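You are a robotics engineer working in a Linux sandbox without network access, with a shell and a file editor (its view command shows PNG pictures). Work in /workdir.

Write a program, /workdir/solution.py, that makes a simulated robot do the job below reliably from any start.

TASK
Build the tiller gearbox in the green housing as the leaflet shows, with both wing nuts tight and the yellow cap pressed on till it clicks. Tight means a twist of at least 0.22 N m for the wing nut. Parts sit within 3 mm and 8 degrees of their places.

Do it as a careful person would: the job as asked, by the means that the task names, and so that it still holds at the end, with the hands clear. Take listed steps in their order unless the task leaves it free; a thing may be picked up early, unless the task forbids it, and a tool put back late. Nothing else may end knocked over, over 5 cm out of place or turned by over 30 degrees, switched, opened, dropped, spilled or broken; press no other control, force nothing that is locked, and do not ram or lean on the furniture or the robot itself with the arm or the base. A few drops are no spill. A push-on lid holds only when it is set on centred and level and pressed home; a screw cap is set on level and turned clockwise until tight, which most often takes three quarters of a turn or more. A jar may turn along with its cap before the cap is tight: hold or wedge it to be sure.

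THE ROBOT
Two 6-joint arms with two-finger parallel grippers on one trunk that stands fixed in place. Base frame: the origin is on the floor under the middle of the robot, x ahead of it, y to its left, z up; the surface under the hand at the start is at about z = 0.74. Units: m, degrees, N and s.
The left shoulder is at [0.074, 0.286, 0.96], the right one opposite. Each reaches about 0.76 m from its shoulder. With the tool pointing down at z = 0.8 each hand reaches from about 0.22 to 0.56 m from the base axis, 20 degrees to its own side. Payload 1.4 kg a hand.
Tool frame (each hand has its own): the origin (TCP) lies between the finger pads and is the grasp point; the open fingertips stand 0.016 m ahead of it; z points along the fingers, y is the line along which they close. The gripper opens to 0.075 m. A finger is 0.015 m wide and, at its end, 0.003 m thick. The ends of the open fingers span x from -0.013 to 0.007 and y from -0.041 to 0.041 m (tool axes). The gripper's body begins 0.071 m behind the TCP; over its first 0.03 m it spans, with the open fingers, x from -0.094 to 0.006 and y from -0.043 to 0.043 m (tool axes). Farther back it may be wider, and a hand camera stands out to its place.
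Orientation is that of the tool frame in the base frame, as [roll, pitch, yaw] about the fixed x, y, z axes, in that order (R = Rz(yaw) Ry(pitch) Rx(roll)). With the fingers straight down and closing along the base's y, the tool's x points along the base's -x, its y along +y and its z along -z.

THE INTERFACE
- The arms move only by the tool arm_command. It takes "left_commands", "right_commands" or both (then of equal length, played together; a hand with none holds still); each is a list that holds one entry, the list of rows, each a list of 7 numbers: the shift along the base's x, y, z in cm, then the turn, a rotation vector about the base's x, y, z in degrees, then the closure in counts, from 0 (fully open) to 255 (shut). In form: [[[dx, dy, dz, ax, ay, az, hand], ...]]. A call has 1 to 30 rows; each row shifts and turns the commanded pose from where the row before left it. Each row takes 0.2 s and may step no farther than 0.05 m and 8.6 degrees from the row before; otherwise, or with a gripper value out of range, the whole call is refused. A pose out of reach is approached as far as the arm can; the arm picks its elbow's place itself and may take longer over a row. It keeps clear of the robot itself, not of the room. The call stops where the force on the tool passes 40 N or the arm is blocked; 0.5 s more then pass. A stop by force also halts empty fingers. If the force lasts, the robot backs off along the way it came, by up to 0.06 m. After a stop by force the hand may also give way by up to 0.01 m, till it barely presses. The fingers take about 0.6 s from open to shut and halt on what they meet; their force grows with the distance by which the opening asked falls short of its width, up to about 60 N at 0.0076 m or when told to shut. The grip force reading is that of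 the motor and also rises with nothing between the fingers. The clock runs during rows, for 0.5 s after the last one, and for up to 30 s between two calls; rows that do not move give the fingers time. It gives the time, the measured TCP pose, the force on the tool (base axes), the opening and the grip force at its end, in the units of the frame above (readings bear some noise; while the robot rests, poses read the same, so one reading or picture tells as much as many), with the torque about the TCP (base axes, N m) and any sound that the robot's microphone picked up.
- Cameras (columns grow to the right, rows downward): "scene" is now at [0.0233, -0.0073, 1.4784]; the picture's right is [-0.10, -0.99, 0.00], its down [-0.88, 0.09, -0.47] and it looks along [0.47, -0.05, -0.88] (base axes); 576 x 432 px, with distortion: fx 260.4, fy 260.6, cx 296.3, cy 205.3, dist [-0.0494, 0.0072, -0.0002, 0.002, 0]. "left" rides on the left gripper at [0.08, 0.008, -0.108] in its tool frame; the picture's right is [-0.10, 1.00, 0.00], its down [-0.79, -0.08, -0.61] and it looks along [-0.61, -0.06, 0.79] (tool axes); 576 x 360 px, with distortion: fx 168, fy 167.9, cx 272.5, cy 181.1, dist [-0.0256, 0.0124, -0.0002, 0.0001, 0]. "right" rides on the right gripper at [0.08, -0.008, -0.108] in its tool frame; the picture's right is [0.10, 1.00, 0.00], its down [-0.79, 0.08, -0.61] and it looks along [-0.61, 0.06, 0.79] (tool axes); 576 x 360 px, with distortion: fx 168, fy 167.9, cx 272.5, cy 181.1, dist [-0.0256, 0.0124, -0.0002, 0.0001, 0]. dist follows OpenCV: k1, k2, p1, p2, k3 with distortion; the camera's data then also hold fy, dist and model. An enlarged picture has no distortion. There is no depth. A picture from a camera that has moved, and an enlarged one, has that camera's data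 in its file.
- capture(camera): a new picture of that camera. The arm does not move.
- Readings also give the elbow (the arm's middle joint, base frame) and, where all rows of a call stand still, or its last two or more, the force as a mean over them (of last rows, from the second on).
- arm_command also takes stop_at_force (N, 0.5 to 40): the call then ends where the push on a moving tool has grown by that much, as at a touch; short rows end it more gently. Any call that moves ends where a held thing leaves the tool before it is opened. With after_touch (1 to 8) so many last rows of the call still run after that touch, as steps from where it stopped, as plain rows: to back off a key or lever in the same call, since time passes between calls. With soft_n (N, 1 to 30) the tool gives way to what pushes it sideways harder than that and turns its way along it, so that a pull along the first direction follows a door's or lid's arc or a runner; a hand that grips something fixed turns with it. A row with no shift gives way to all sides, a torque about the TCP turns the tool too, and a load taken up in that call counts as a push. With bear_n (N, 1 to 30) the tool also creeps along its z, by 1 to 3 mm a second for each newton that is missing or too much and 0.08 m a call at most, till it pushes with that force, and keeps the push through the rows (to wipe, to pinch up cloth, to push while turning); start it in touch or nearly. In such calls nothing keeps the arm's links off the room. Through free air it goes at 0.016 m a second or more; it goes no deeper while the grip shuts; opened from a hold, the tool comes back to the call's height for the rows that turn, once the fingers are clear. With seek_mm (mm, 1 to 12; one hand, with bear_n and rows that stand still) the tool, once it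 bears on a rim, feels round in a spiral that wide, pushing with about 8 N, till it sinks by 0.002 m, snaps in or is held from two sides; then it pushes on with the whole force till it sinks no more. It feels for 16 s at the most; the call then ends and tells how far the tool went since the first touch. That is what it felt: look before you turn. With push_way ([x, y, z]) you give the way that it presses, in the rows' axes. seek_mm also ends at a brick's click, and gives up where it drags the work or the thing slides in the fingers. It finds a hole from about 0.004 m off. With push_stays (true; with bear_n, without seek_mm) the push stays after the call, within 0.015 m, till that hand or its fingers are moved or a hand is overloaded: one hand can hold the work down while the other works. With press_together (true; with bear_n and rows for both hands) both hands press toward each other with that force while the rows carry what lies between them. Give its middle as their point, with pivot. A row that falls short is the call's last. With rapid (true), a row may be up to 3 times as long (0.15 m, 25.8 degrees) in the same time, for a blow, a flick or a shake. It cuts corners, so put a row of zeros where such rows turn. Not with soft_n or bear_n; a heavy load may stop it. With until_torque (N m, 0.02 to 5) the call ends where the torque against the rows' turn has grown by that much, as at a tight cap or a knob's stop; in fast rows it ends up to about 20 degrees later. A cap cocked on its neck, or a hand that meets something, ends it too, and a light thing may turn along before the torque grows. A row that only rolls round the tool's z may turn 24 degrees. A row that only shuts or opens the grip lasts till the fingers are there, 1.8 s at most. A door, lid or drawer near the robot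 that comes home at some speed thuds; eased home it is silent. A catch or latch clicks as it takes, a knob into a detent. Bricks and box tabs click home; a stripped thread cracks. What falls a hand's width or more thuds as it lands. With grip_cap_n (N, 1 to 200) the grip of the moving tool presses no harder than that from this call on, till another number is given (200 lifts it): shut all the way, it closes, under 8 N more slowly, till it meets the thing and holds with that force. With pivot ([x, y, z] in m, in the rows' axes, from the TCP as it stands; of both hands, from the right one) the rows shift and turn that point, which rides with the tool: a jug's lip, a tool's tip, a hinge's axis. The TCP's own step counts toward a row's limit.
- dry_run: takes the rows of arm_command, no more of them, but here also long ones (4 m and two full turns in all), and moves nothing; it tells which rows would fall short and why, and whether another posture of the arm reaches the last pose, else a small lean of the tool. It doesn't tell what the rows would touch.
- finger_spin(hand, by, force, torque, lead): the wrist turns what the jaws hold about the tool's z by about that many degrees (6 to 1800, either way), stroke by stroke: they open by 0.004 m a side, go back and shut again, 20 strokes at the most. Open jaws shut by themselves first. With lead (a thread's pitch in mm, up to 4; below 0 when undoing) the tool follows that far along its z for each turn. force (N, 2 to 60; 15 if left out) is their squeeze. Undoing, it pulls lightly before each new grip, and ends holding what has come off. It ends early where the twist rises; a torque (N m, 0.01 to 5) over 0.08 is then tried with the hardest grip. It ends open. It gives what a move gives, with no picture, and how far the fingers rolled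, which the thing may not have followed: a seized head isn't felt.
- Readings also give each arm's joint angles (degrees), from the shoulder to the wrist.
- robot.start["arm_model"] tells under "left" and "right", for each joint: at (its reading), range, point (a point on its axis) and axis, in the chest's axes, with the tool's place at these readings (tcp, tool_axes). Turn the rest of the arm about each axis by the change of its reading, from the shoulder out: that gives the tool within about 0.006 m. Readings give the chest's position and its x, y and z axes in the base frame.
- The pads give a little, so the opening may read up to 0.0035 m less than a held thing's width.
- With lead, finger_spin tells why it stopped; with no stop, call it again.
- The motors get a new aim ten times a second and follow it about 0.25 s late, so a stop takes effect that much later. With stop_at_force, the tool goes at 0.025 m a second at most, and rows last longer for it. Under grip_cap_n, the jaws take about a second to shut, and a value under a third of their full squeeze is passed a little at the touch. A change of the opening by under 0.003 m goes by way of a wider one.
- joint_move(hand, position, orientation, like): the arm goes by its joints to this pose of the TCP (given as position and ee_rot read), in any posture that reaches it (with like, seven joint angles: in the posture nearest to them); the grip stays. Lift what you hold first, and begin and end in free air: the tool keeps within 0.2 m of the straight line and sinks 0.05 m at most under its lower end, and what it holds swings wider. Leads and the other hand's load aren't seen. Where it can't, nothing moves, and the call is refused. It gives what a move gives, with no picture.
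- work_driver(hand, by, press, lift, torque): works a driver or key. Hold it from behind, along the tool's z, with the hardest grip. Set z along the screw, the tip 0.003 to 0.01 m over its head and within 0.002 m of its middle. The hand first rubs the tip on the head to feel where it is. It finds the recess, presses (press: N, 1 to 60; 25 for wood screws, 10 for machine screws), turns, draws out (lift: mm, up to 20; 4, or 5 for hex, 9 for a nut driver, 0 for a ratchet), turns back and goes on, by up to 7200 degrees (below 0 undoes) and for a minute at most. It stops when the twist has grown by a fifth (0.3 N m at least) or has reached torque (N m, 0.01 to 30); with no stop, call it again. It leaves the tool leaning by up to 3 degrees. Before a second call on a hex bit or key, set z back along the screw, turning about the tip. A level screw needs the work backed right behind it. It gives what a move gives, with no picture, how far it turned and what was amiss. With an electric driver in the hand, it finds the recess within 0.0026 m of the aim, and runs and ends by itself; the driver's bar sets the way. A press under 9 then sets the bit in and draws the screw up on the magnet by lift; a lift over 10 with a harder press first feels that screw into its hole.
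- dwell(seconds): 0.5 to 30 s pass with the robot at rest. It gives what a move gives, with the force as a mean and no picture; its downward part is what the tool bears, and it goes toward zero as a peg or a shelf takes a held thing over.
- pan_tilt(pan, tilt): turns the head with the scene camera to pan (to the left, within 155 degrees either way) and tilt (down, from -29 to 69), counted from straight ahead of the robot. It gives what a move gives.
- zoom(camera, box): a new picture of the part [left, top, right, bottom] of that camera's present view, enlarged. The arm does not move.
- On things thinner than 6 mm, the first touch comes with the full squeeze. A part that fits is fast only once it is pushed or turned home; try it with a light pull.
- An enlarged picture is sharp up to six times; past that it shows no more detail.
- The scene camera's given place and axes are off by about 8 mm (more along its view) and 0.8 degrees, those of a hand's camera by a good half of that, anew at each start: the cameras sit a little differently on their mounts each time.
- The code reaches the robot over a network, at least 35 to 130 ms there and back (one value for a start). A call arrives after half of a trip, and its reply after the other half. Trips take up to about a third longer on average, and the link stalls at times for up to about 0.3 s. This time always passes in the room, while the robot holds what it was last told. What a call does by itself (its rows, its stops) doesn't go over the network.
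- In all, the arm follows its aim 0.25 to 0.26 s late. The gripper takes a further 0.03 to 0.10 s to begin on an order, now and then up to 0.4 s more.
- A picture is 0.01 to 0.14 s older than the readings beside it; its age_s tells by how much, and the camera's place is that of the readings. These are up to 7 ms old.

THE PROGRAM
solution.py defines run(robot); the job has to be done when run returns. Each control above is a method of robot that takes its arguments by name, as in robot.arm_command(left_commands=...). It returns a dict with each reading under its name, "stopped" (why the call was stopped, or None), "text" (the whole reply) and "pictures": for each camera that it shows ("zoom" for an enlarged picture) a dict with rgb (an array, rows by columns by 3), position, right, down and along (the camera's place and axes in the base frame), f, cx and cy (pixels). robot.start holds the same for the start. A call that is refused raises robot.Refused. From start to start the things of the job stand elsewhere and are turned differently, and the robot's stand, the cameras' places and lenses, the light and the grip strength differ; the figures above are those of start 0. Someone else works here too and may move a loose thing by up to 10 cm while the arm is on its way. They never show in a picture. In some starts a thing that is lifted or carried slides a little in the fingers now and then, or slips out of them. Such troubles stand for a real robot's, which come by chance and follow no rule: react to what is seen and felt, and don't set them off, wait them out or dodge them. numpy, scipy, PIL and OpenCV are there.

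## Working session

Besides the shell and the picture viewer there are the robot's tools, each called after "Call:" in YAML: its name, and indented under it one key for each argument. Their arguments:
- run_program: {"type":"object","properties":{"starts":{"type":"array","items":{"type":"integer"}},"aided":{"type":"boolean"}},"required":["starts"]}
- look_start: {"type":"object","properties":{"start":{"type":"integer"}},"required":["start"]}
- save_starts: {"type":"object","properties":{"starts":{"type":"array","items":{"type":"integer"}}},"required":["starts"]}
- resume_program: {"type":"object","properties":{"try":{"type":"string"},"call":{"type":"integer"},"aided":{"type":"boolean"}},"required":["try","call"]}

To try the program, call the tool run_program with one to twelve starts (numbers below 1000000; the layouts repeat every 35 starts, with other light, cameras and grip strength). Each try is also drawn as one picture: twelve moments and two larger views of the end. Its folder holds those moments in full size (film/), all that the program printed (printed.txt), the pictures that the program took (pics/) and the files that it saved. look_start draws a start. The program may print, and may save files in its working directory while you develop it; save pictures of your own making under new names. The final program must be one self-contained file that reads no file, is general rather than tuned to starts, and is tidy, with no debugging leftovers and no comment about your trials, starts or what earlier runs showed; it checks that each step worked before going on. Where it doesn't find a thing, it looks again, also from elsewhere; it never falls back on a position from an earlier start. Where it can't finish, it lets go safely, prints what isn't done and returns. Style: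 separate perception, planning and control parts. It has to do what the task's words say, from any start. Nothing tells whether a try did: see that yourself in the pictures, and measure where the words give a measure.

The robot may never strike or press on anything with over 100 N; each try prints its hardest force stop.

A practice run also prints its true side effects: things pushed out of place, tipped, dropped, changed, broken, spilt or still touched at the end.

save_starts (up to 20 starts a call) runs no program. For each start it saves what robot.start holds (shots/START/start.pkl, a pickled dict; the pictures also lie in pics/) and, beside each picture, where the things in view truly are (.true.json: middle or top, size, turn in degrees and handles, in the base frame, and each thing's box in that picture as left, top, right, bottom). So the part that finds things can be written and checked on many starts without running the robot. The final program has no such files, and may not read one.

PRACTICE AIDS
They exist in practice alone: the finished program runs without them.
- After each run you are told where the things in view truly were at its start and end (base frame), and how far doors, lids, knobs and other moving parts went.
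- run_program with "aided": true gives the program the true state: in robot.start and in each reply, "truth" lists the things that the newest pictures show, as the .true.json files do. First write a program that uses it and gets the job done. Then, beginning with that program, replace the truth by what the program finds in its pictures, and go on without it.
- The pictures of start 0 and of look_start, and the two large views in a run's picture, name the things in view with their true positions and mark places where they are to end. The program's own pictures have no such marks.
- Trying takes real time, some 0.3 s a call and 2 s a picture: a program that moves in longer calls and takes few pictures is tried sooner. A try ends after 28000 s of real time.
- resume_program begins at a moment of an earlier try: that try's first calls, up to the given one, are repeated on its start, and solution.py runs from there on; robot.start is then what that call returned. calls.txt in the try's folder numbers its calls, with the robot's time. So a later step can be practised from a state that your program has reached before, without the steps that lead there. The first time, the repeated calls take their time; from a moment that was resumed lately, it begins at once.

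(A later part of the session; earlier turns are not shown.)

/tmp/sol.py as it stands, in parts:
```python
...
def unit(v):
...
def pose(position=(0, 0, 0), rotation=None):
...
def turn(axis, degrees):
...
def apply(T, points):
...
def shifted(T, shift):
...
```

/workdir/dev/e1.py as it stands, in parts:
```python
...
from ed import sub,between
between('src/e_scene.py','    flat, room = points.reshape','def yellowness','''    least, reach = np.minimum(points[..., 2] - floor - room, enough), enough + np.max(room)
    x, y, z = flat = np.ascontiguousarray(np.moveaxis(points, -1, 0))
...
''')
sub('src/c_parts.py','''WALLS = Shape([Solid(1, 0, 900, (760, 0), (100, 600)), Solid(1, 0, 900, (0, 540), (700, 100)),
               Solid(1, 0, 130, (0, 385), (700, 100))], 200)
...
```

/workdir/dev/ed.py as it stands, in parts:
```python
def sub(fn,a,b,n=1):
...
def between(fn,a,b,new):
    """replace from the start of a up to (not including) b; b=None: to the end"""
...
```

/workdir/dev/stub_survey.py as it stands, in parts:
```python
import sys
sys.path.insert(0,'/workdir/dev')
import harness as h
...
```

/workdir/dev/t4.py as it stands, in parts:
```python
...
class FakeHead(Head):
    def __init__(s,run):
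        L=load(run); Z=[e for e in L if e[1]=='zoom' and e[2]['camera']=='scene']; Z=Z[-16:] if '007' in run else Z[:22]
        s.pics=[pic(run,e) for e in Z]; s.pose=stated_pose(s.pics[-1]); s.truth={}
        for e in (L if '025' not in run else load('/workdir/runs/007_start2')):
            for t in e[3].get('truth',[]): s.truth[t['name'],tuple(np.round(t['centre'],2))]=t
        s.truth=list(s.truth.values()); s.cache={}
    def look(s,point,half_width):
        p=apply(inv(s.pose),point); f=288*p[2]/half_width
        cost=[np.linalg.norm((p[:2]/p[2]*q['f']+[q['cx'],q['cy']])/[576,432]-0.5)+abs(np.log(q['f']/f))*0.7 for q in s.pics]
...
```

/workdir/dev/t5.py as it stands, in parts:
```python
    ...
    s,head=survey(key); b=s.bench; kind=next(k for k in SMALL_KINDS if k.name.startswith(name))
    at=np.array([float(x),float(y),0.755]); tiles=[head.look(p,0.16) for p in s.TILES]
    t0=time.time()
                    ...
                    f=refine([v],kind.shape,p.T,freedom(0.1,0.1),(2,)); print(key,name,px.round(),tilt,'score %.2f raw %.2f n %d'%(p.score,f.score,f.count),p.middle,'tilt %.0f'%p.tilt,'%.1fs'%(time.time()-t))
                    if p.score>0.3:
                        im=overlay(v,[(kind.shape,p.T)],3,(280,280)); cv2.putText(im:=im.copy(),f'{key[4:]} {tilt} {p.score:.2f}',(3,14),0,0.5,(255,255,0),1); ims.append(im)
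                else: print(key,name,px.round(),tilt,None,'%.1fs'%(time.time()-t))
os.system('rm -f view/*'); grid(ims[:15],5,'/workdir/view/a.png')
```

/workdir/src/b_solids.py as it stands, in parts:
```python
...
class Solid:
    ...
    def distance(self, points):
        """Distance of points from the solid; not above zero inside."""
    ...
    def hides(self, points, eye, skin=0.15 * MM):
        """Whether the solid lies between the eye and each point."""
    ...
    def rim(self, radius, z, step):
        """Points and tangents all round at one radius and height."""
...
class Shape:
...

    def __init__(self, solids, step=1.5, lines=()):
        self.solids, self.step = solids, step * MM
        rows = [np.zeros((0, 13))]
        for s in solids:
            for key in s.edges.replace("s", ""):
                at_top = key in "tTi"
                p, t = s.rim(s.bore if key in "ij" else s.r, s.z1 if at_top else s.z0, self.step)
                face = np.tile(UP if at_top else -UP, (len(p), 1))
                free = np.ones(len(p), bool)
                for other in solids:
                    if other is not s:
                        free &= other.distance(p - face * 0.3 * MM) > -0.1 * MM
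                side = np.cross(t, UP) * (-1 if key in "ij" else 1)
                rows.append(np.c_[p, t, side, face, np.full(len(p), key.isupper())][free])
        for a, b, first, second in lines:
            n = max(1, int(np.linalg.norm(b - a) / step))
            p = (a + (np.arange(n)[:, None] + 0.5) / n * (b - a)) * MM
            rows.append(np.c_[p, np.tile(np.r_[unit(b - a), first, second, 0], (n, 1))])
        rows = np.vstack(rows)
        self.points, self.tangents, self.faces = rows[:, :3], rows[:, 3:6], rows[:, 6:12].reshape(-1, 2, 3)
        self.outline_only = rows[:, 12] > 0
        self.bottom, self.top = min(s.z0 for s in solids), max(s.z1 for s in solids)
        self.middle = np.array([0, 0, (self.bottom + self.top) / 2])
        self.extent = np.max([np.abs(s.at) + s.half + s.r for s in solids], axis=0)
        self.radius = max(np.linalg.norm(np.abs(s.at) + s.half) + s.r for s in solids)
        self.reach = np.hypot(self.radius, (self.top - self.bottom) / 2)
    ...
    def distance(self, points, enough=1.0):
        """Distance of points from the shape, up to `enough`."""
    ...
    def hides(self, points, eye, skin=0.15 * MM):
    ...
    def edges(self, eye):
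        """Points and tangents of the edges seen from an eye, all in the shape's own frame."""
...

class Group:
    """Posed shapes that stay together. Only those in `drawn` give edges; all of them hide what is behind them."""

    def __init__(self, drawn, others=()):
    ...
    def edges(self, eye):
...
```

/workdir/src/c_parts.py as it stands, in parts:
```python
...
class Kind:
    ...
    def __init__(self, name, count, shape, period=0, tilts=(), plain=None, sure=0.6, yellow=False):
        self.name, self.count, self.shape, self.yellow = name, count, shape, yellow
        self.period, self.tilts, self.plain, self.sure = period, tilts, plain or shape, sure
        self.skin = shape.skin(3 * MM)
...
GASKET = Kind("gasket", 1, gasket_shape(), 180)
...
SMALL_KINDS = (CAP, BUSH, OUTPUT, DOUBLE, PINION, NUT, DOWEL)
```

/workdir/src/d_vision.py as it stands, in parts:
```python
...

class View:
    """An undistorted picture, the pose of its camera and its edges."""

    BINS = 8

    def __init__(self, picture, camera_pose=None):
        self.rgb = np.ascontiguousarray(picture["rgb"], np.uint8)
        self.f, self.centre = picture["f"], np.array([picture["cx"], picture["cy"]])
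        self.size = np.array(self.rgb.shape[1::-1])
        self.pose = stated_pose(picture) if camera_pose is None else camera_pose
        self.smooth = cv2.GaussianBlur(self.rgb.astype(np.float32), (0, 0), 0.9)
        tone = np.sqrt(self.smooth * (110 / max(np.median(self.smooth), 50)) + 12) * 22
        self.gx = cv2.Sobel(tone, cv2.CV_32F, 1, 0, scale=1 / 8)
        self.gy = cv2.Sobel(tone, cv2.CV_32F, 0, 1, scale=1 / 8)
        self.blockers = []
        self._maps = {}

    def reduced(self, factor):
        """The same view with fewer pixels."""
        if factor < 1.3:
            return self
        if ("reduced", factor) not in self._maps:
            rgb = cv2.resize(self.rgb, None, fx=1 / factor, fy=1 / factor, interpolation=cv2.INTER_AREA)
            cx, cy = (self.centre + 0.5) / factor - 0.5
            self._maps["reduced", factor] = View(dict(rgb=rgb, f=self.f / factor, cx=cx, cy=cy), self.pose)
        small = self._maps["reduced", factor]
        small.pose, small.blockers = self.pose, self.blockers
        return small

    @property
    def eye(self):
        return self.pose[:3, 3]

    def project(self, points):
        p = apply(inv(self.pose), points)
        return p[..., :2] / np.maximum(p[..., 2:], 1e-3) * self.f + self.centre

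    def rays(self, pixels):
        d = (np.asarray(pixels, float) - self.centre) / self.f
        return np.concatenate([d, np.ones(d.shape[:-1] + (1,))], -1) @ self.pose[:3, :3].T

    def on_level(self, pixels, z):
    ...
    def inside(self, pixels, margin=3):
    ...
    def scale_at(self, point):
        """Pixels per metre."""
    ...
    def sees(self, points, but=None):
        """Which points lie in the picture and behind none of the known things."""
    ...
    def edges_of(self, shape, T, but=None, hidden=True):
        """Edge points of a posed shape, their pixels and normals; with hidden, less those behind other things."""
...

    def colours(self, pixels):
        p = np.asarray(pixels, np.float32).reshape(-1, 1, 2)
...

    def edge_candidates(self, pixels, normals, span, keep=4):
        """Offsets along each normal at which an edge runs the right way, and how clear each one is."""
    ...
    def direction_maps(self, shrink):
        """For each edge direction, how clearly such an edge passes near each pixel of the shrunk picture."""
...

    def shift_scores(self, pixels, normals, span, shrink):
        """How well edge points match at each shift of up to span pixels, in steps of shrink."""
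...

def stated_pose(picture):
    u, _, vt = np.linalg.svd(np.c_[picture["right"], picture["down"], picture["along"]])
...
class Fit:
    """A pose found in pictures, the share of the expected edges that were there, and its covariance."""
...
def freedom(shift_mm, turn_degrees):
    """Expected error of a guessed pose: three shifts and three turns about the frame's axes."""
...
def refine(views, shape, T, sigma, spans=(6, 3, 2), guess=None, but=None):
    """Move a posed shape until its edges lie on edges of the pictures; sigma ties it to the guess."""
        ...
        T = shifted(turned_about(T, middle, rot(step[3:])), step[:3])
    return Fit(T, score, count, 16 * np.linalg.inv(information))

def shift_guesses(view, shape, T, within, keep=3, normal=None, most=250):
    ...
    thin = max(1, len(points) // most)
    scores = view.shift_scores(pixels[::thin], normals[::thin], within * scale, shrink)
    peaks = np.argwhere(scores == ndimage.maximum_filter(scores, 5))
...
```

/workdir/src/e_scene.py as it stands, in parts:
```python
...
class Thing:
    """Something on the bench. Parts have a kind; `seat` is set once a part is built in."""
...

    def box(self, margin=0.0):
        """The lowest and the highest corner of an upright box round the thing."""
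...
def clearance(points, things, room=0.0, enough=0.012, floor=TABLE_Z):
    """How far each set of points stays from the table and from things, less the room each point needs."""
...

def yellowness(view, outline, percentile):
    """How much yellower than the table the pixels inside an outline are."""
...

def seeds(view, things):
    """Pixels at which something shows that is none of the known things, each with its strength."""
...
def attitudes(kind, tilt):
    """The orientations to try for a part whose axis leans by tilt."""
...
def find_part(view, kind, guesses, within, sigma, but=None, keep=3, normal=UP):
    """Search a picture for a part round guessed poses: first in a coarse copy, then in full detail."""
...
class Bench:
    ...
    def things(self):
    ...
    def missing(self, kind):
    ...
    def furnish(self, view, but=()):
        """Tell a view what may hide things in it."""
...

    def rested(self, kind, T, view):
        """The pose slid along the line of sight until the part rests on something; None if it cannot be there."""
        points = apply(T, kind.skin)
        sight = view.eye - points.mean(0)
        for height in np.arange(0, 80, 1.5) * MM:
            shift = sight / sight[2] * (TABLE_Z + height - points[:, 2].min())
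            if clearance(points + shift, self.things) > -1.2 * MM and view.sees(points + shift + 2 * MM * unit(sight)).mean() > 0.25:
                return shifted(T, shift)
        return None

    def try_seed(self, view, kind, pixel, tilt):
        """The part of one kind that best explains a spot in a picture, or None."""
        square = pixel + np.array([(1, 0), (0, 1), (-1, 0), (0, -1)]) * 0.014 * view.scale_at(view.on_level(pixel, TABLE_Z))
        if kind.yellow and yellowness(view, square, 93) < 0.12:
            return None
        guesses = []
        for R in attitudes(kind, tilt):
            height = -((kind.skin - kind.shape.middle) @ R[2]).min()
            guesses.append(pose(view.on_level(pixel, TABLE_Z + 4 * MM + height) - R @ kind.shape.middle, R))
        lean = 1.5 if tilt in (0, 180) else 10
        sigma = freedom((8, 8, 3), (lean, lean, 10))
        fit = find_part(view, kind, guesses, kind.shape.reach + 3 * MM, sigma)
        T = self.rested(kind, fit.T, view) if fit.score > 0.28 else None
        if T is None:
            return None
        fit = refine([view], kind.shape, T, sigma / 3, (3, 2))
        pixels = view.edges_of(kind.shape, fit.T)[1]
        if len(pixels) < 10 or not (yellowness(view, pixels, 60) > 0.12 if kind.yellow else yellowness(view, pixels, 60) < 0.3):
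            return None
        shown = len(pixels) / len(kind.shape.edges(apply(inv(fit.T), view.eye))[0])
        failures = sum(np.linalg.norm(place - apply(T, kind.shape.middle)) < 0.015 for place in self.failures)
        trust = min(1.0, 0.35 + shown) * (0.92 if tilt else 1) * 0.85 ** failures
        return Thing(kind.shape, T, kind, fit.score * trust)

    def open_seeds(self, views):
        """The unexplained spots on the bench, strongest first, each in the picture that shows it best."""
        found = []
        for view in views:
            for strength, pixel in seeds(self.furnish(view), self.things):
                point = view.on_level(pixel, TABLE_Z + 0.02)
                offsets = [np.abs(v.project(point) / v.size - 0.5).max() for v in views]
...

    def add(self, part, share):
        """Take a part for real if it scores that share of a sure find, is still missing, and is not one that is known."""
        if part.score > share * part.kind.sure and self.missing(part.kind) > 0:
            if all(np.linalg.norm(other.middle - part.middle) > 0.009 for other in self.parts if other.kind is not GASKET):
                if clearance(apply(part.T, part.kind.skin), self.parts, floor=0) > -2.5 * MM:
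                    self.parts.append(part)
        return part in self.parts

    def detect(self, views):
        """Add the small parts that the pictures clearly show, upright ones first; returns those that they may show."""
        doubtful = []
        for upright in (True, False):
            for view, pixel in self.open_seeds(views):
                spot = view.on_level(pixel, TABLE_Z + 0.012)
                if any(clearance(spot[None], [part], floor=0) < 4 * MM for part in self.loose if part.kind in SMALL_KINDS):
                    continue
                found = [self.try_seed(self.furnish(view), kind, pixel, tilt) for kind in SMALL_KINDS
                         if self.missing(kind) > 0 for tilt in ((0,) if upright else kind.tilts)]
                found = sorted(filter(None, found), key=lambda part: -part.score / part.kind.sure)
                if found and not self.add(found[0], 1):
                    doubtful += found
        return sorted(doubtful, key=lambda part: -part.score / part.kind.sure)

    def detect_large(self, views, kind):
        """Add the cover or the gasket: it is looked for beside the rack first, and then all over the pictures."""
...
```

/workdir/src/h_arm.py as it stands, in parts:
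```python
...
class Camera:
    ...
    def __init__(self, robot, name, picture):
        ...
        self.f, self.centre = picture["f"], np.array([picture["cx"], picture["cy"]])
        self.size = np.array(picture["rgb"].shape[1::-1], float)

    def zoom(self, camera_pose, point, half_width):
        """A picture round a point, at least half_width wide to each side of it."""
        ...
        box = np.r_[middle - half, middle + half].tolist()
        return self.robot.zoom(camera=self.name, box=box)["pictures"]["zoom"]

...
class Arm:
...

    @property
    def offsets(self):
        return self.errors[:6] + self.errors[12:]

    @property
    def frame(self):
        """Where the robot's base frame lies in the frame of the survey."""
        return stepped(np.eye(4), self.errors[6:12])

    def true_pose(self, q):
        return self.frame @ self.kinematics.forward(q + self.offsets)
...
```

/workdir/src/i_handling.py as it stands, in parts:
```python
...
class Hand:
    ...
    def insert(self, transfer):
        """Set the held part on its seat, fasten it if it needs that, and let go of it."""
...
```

View /workdir/view/a.png

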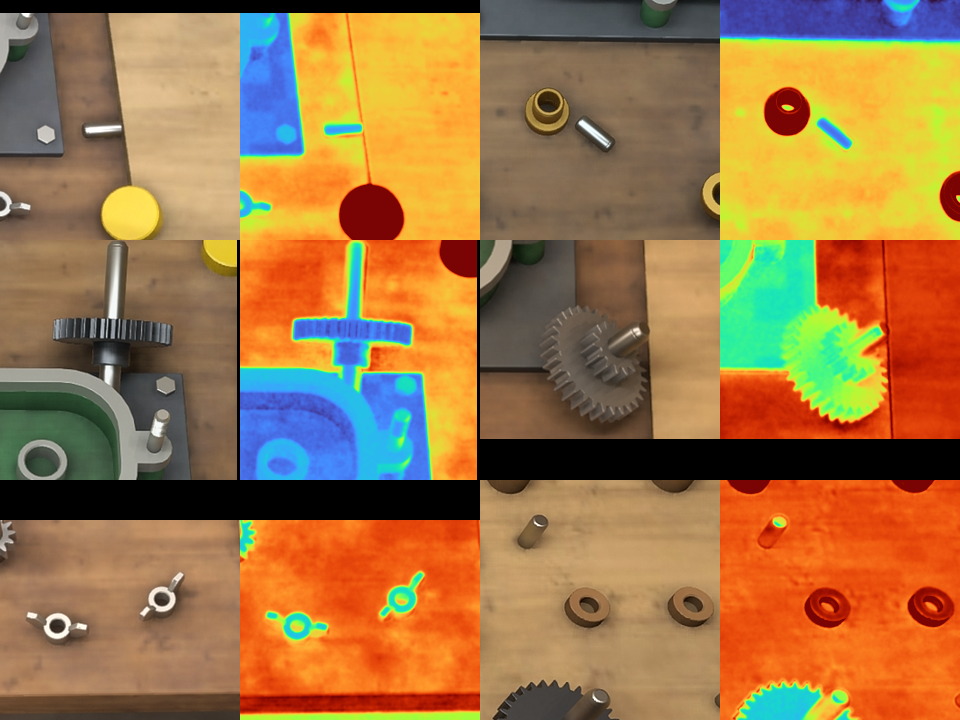

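```bash
cd /workdir; cp -r src keep/src_025; cat > /tmp/e2.py <<'EOF'
import sys; sys.path.insert(0,'/workdir/dev')
from ed import *
# ---- shapes: surface patches
sub('src/b_solids.py','''    def __init__(self, solids, step=1.5, lines=()):
        self.solids, self.step = solids, step * MM''','''    def __init__(self, solids, step=1.5, lines=()):
        self.solids, self.step, self.yellow = solids, step * MM, False''')
sub('src/b_solids.py','''

class Group:''','''
    @functools.cached_property
    def surface(self):
        """Points in the midst of the faces and the sides, and their normals."""
        step, rows = 2.5 * self.step, []
        for s in self.solids:
            for z in midpoints(s.z0, s.z1, 1.5 * step):
                p, t = s.rim(s.r, z, step)
                rows.append(np.c_[p, np.cross(t, UP)])
            for radius in midpoints(s.bore, s.r, step):
                for z, normal in ((s.z0, -UP), (s.z1, UP)):
                    p = s.rim(radius, z, 1.5 * step)[0]
                    rows.append(np.c_[p, np.tile(normal, (len(p), 1))])
        points, normals = np.hsplit(np.vstack(rows), 2)
        free = self.distance(points + 0.3 * MM * normals) > 0
        return points[free], normals[free]

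    def patches(self, T, eye):
        """The visible points of the posed shape that show its own colour; steel does so where it mirrors the ceiling."""
        points, normals = self.surface
        eye, up = apply(inv(T), eye), T[2, :3]
        sight = unit(eye - self.middle)
        facing = normals @ sight
        points = points[(facing > 0.3) & (self.yellow | (2 * facing * (normals @ up) - sight @ up > 0.35))]
        return apply(T, points[~self.hides(points, eye)])


def midpoints(first, last, step):
    return np.linspace(first, last, 2 * max(1, round((last - first) / step)) + 1)[1::2]


class Group:''')
sub('src/c_parts.py','''        self.name, self.count, self.shape, self.yellow = name, count, shape, yellow
''','''        self.name, self.count, self.shape, shape.yellow = name, count, shape, yellow
''')
# ---- views
between('src/d_vision.py','class View:','    @property\n    def eye','''class View:
    """An undistorted picture, the pose of its camera and its edges.

    mask: where edges count. wood: the table's tint in this camera; if it is given, fits also go by colour.
    """

    BINS = 8

    def __init__(self, picture, camera_pose=None, mask=None, wood=None):
        self.picture, self.rgb = picture, np.ascontiguousarray(picture["rgb"], np.uint8)
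        self.f, self.centre = picture["f"], np.array([picture["cx"], picture["cy"]])
        self.size = np.array(self.rgb.shape[1::-1])
        self.pose = stated_pose(picture) if camera_pose is None else camera_pose
        self.mask, self.wood = np.ones(self.rgb.shape[:2], np.float32) if mask is None else mask, wood
        self.smooth = cv2.GaussianBlur(self.rgb.astype(np.float32), (0, 0), 0.9)
        tone = np.sqrt(self.smooth * (110 / max(np.median(self.smooth), 50)) + 12) * 22
        self.gx = cv2.Sobel(tone, cv2.CV_32F, 1, 0, scale=1 / 8) * self.mask[..., None]
        self.gy = cv2.Sobel(tone, cv2.CV_32F, 0, 1, scale=1 / 8) * self.mask[..., None]
        self.blockers = []
        self._maps = {}

    def reduced(self, factor):
        """The same view with fewer pixels."""
        if factor < 1.3:
            return self
        if ("reduced", factor) not in self._maps:
            rgb, mask = (cv2.resize(a, None, fx=1 / factor, fy=1 / factor, interpolation=cv2.INTER_AREA) for a in (self.rgb, self.mask))
            cx, cy = (self.centre + 0.5) / factor - 0.5
            self._maps["reduced", factor] = View(dict(rgb=rgb, f=self.f / factor, cx=cx, cy=cy), self.pose, mask ** 2, self.wood)
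        small = self._maps["reduced", factor]
        small.pose, small.blockers = self.pose, self.blockers
        return small

    def for_parts(self, things=()):
        """The same view for a search by edges and colour, without the edges of some known things."""
        mask = np.ones(self.rgb.shape[:2], np.uint8)
        for thing in things:
            _, pixels, normals = self.edges_of(thing.shape, thing.T, thing.T)
            along = normals[:, ::-1] * [1, -1] * 0.6 * thing.shape.step * self.scale_at(thing.middle)
            cv2.polylines(mask, np.round(np.stack([pixels - along, pixels + along], 1)).astype(np.int32), False, 0, 4)
        view = View(self.picture, self.pose, cv2.GaussianBlur(mask.astype(np.float32), (0, 0), 1), self.picture["wood"])
        view.blockers = self.blockers
        return view

''')
between('src/d_vision.py','    def colours(self','    def edge_candidates','''    def paint(self, yellow):
        """How clearly each pixel has the colour of brass and the cap, or else that of steel, from 0 to 1."""
        if ("paint", yellow) not in self._maps:
            red, green = np.moveaxis(tint(self.smooth) - self.wood, -1, 0)
            share = (green - 0.07) / 0.1 if yellow else np.minimum((-red - 0.08) / 0.12, (0.42 + red - green) / 0.08)
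            self._maps["paint", yellow] = share.clip(0, 1).astype(np.float32)
        return self._maps["paint", yellow]

    def painted(self, shape, T):
        """A factor for a fit's score that is less than 1 where the colours are not those of the shape."""
        points = [] if self.wood is None else shape.patches(T, self.eye)
        pixels = self.project(points[self.sees(points)]).astype(np.float32) if len(points) else []
        if len(pixels) < 3:
            return 1.0
        return min(1.0, 0.5 + 0.65 * cv2.remap(self.paint(shape.yellow), pixels[:, None], None, cv2.INTER_LINEAR).mean())

''')
between('src/d_vision.py','    def shift_scores','def stated_pose','''    def shift_scores(self, shape, T, pixels, normals, span, shrink):
        """How well a shape's edge points and colour match at each shift of up to span pixels, in steps of shrink."""
        maps, n = self.direction_maps(shrink), int(np.ceil(span / shrink))
        bins = np.round(np.arctan2(normals[:, 1], normals[:, 0]) / np.pi * self.BINS).astype(int) % self.BINS
        scores = mean_round(maps, pixels / shrink, bins, n)
        if self.wood is not None:
            patches = self.project(shape.patches(T, self.eye))
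            patches = patches[::1 + len(patches) // 80]
            scores += 0.25 * mean_round(self.paint(shape.yellow)[None, ::shrink, ::shrink], patches / shrink, np.zeros(len(patches), int), n)
        return scores


def mean_round(maps, pixels, layers, n):
    """The mean of the squares that reach n pixels round each pixel, taken from its layer of the maps."""
    height, width = maps.shape[1:]
    total = np.zeros((2 * n + 1, 2 * n + 1), np.float32)
    for (u, v), k in zip(np.round(pixels).astype(int).tolist(), layers.tolist()):
        u0, u1, v0, v1 = max(u - n, 0), min(u + n + 1, width), max(v - n, 0), min(v + n + 1, height)
        if u0 < u1 and v0 < v1:
            total[v0 - v + n:v1 - v + n, u0 - u + n:u1 - u + n] += maps[k, v0:v1, u0:u1]
    return total / max(len(pixels), 8)


def tint(rgb):
    """The logarithms of red and of green over blue."""
    return np.log((rgb[..., :2] + 4.0) / (rgb[..., 2:] + 4.0))


def wood_tint(picture):
    """The tint of the table in a wide picture that shows it."""
    view = View(picture)
    pixels = view.project([(x, y, TABLE_Z) for x in np.arange(0.2, 0.66, 0.01) for y in np.arange(-0.55, 0.5, 0.01)])
    u, v = pixels[view.inside(pixels)].astype(int).T
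    tints = tint(view.smooth[v, u])
    return np.median(tints[tints[:, 0] > np.percentile(tints[:, 0], 85) - 0.15], axis=0)


''')
sub('src/d_vision.py','return Fit(T, score, count, 16','return Fit(T, score * views[0].painted(shape, T), count, 16')
sub('src/d_vision.py','view.shift_scores(pixels[::thin]','view.shift_scores(shape, T, pixels[::thin]')
sub('src/h_arm.py','''        self.size = np.array(picture["rgb"].shape[1::-1], float)
''','''        self.size, self.wood = np.array(picture["rgb"].shape[1::-1], float), wood_tint(picture)
''')
sub('src/h_arm.py','''return self.robot.zoom(camera=self.name, box=box)["pictures"]["zoom"]''','''return dict(self.robot.zoom(camera=self.name, box=box)["pictures"]["zoom"], wood=self.wood)''')
# ---- scene
between('src/e_scene.py','def yellowness','def seeds','')
between('src/e_scene.py','    def rested(self','    def open_seeds','''    def rested(self, kind, T, view):
        """The pose slid along the line of sight until the part rests on something; None if it cannot be there."""
        points = apply(T, kind.skin)
        inward = (points.mean(0) - points) * [1, 1, 0]
        points += inward * np.minimum(2 * MM / np.linalg.norm(inward, axis=1, keepdims=True).clip(1e-6), 0.3)
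        sight = view.eye - points.mean(0)
        for height in np.arange(0, 80, 1.5) * MM:
            shift = sight / sight[2] * (TABLE_Z + height - points[:, 2].min())
            if clearance(points + shift, self.things) > -1.2 * MM and view.sees(points + shift + 3 * MM * unit(sight)).mean() > 0.25:
                return shifted(T, shift)
        return None

    def steady(self, kind, T):
        """Whether a part's middle lies over the points on which it rests."""
        points = apply(T, kind.skin)
        resting = points[clearance(points[:, None], self.things) < 1.5 * MM + 0.08 * kind.shape.reach] - apply(T, kind.shape.middle)
        sides = np.array([turn(UP, angle)[0] for angle in range(0, 360, 30)])
        return (resting @ sides.T).max(0, initial=-1).min() > -3 * MM

    def try_seed(self, view, kind, pixel, tilt):
        """The part of one kind that best explains a spot in a picture, or None."""
        (u, v), n = pixel.astype(int), int(0.016 * view.scale_at(view.on_level(pixel, TABLE_Z)))
        if view.paint(kind.shape.yellow)[max(v - n, 0):v + n, max(u - n, 0):u + n].mean() < 0.008:
            return None
        guesses = []
        for R in attitudes(kind, tilt):
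            height = -((kind.skin - kind.shape.middle) @ R[2]).min()
            guesses.append(pose(view.on_level(pixel, TABLE_Z + 4 * MM + height) - R @ kind.shape.middle, R))
        lean = 1.5 if tilt in (0, 90, 180) else 10
        sigma = freedom((8, 8, 3), (lean, lean, 10))
        fit = find_part(view, kind, guesses, kind.shape.reach + 3 * MM, sigma, keep=3 if len(guesses) == 1 else 5)
        T = self.rested(kind, fit.T, view) if fit.score > 0.25 else None
        if T is None:
            return None
        fit = refine([view], kind.shape, T, sigma / 3, (3, 2))
        shown = fit.count / len(kind.shape.edges(apply(inv(fit.T), view.eye))[0])
        failures = sum(np.linalg.norm(place - apply(T, kind.shape.middle)) < 0.015 for place in self.failures)
        trust = min(1.0, 0.45 + shown) * (0.95 if tilt else 1) * (1 if self.steady(kind, T) else 0.75) * 0.85 ** failures
        return Thing(kind.shape, T, kind, fit.score * trust)

''')
between('src/e_scene.py','    def add(self','    def detect_large','''    def add(self, part, share):
        """Take a missing part for real if it scores that share of a sure find and outweighs what it overlaps."""
        if part not in self.parts and part.score > share * part.kind.sure and self.missing(part.kind) > 0:
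            rivals = [other for other in self.parts if other.overlaps(part)]
            if all(not other.seat and other.weight < 0.8 * part.weight for other in rivals):
                self.parts = [other for other in self.parts if other not in rivals] + [part]
        return part in self.parts

    def detect(self, views):
        """Add the small parts that the pictures clearly show, upright ones first; returns those that they may show."""
        doubtful, views = [], [self.furnish(view).for_parts([thing for thing in self.things if thing not in self.loose]) for view in views]
        for upright in (True, False):
            for view, pixel in self.open_seeds(views):
                spot = view.on_level(pixel, TABLE_Z + 0.012)
                if any(clearance(spot[None], [part], floor=0) < 4 * MM for part in self.loose if part.kind in SMALL_KINDS):
                    continue
                found = [self.try_seed(self.furnish(view), kind, pixel, tilt) for kind in SMALL_KINDS
                         if self.missing(kind) > 0 for tilt in ((0,) if upright else kind.tilts)]
                found = sorted(filter(None, found), key=lambda part: -part.weight)
                if found and not self.add(found[0], 1):
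                    doubtful += found
        return sorted(doubtful, key=lambda part: -part.weight)

''')
sub('src/e_scene.py','''    def box(self, margin''','''    @property
    def weight(self):
        """How much of a picture a part explains."""
        return (self.score / self.kind.sure - 0.6) * np.sqrt(self.shape.reach)

    def overlaps(self, other):
        near = self.kind is not GASKET and np.linalg.norm(other.middle - self.middle) < 0.009
        return near or clearance(apply(other.T, other.kind.skin), [self], floor=0) < -2.5 * MM

    def box(self, margin''')
sub('src/j_job.py','key=lambda part: -part.score / part.kind.sure','key=lambda part: -part.weight')
sub('dev/t4.py',"s.truth=list(s.truth.values()); s.cache={}","""s.truth=list(s.truth.values())
        wood=wood_tint(pic(run,next(e for e in L[::-1] if e[1]=='capture' and e[2]['camera']=='scene')) if any(e[1]=='capture' for e in L) else s.pics[0])
        for q in s.pics: q['wood']=wood""")
sub('dev/t5.py',"tiles=[head.look(p,0.16) for p in s.TILES]","tiles=[b.furnish(head.look(p,0.16)).for_parts(b.things) for p in s.TILES]")
sub('dev/t5.py',"else: print(key,name,px.round(),tilt,None,'%.1fs'%(time.time()-t))","else: pass")
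sub('dev/t5.py',"if p.score>0.3:","if p.score>0.36:")
EOF
python3 /tmp/e2.py; grep -n "yellowness\|\.colours(\|kind.yellow" src/*.py; python3 dev/t5.py 007_start2,dow,0.376,-0.11 007_start4,dow,0.317,-0.218 007_start6,bus,0.471,-0.433 026_start18,dow,0.29,-0.082 026_start39,bus,0.186,-0.138 025_start2,out,0.507,-0.11 026_start15,dou,0.347,-0.054
```

```text
007_start2 dow [449. 303.] 0 score 0.51 raw 0.51 n 132 [ 0.377 -0.114  0.759] tilt 0 0.2s
007_start2 dow [449. 303.] 90 score 0.21 raw 0.22 n 138 [ 0.379 -0.115  0.752] tilt 90 0.2s
007_start2 dow [449. 303.] 60 score 0.29 raw 0.30 n 121 [ 0.379 -0.109  0.757] tilt 56 0.2s
007_start4 dow [174. 117.] 90 score 0.39 raw 0.41 n 137 [ 0.31  -0.22   0.745] tilt 90 0.2s
007_start4 dow [174. 117.] 60 score 0.30 raw 0.42 n 138 [ 0.308 -0.218  0.749] tilt 58 0.3s
007_start6 bus [209. 155.] 0 score 0.62 raw 0.61 n 317 [ 0.476 -0.44   0.76 ] tilt 1 0.3s
007_start6 bus [209. 155.] 180 score 0.30 raw 0.36 n 252 [ 0.477 -0.441  0.77 ] tilt 179 0.2s
007_start6 bus [209. 155.] 76 score 0.26 raw 0.36 n 315 [ 0.48  -0.439  0.768] tilt 69 0.5s
007_start6 bus [209. 155.] 25 score 0.45 raw 0.47 n 304 [ 0.477 -0.441  0.762] tilt 32 0.5s
026_start18 dow [414. 168.] 90 score 0.48 raw 0.51 n 137 [ 0.287 -0.085  0.745] tilt 90 0.2s
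026_start18 dow [414. 168.] 60 score 0.55 raw 0.57 n 137 [ 0.286 -0.084  0.748] tilt 72 0.2s
026_start39 bus [101. 314.] 0 score 0.44 raw 0.44 n 214 [ 0.187 -0.142  0.751] tilt 0 0.3s
026_start39 bus [101. 314.] 180 score 0.26 raw 0.27 n 203 [ 0.19  -0.145  0.751] tilt 180 0.2s
026_start39 bus [101. 314.] 76 score 0.22 raw 0.28 n 87 [ 0.177 -0.12   0.752] tilt 78 0.5s
026_start39 bus [101. 314.] 25 score 0.43 raw 0.43 n 220 [ 0.188 -0.141  0.752] tilt 7 0.5s
025_start2 out [444. 110.] 60 score 0.48 raw 0.50 n 520 [ 0.509 -0.113  0.773] tilt 59 0.9s
025_start2 out [444. 110.] 122 score 0.31 raw 0.43 n 505 [ 0.495 -0.111  0.774] tilt 121 0.9s
025_start2 out [446. 133.] 60 score 0.48 raw 0.50 n 520 [ 0.509 -0.113  0.773] tilt 59 1.2s
025_start2 out [446. 133.] 122 score 0.31 raw 0.43 n 506 [ 0.495 -0.111  0.774] tilt 121 0.9s
025_start2 out [ 89. 112.] 60 score 0.42 raw 0.44 n 397 [ 0.509 -0.108  0.776] tilt 56 1.3s
025_start2 out [ 89. 112.] 45 score 0.20 raw 0.28 n 398 [ 0.512 -0.112  0.782] tilt 45 1.2s
025_start2 out [ 89. 112.] 122 score 0.33 raw 0.46 n 389 [ 0.496 -0.106  0.776] tilt 124 1.4s
025_start2 out [ 89. 112.] 75 score 0.30 raw 0.28 n 373 [ 0.503 -0.11   0.774] tilt 67 1.3s
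025_start2 out [398. 106.] 60 score 0.48 raw 0.50 n 520 [ 0.509 -0.113  0.773] tilt 59 1.2s
025_start2 out [398. 106.] 122 score 0.31 raw 0.43 n 505 [ 0.495 -0.111  0.774] tilt 121 1.2s
025_start2 out [477. 316.] 45 score 0.47 raw 0.49 n 459 [ 0.509 -0.113  0.773] tilt 59 1.0s
026_start15 dou [399. 326.] 53 score 0.44 raw 0.46 n 413 [ 0.349 -0.058  0.769] tilt 35 0.6s
026_start15 dou [399. 326.] 127 score 0.21 raw 0.29 n 436 [ 0.344 -0.05   0.769] tilt 144 0.5s
026_start15 dou [399. 326.] 20 score 0.30 raw 0.30 n 425 [ 0.349 -0.059  0.77 ] tilt 29 0.6s
026_start15 dou [368.  90.] 53 score 0.34 raw 0.37 n 363 [ 0.349 -0.059  0.768] tilt 37 0.5s
026_start15 dou [382. 369.] 53 score 0.44 raw 0.46 n 413 [ 0.349 -0.058  0.769] tilt 35 0.6s
026_start15 dou [382. 369.] 127 score 0.21 raw 0.29 n 436 [ 0.344 -0.05   0.769] tilt 144 0.5s
026_start15 dou [382. 369.] 20 score 0.30 raw 0.30 n 425 [ 0.349 -0.059  0.77 ] tilt 28 0.8s
026_start15 dou [310. 372.] 53 score 0.44 raw 0.46 n 413 [ 0.349 -0.058  0.769] tilt 35 0.8s
026_start15 dou [310. 372.] 20 score 0.30 raw 0.29 n 423 [ 0.349 -0.059  0.77 ] tilt 28 0.6s
026_start15 dou [310. 372.] 70 score 0.42 raw 0.44 n 477 [0.35  0.011 0.778] tilt 66 0.7s
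026_start15 dou [323. 309.] 53 score 0.44 raw 0.46 n 413 [ 0.349 -0.058  0.769] tilt 35 0.5s
026_start15 dou [323. 309.] 127 score 0.21 raw 0.29 n 436 [ 0.344 -0.05   0.769] tilt 144 0.5s
026_start15 dou [306.  62.] 53 score 0.34 raw 0.37 n 364 [ 0.349 -0.059  0.768] tilt 36 0.6s
026_start15 dou [306.  62.] 70 score 0.45 raw 0.47 n 441 [0.35  0.008 0.778] tilt 66 0.5s
```

View /workdir/view/a.png

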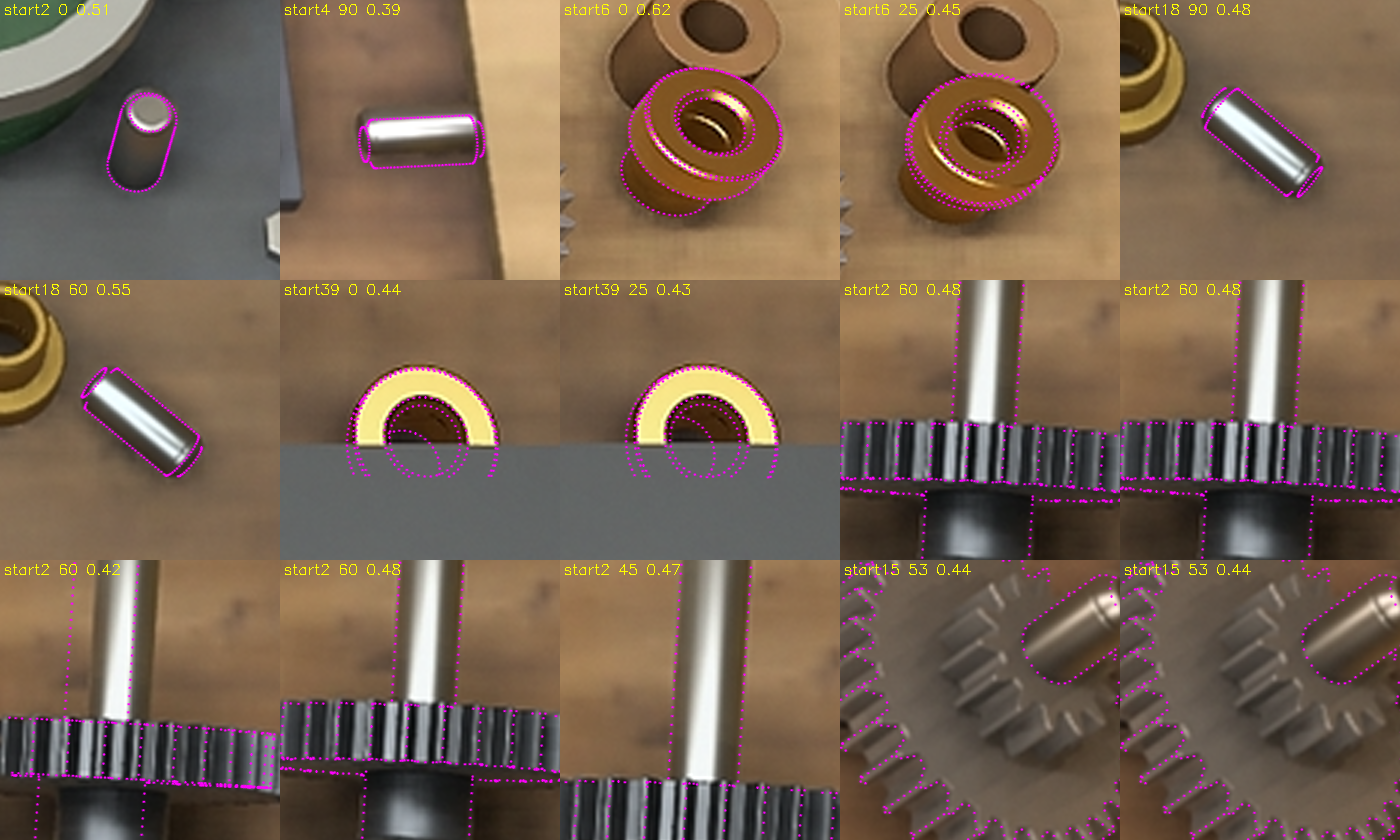

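```bash
cd /workdir && wc -l src/* && ls dev keep
```

```text
   141 src/a_geometry.py
   208 src/b_solids.py
   139 src/c_parts.py
    61 src/c_robot.py
    66 src/c_seats.py
   279 src/d_vision.py
   310 src/e_scene.py
    85 src/f_kinematics.py
   256 src/g_planner.py
   236 src/h_arm.py
   404 src/i_handling.py
   101 src/j_job.py
  2286 total
dev:
__pycache__
backlash.py
brief.py
build.py
devlog.py
e1.py
e2.py
ed.py
fit_housing.py
fit_parts.py
fit_parts2.py
harness.py
modelfit.py
old_b_solids.py
r1.py
r2.py
raw.py
replay.py
rimfit.py
simple.py
stiff.py
stub_full.py
stub_main.py
stub_multi.py
stub_survey.py
survey_data.py
t1.py
t2.py
t3.py
t4.py
t5.py
t6.py
t7.py
t8.py
times.py
truthbench.py
vis.py

keep:
nutviews.pkl
src_024
src_025
```

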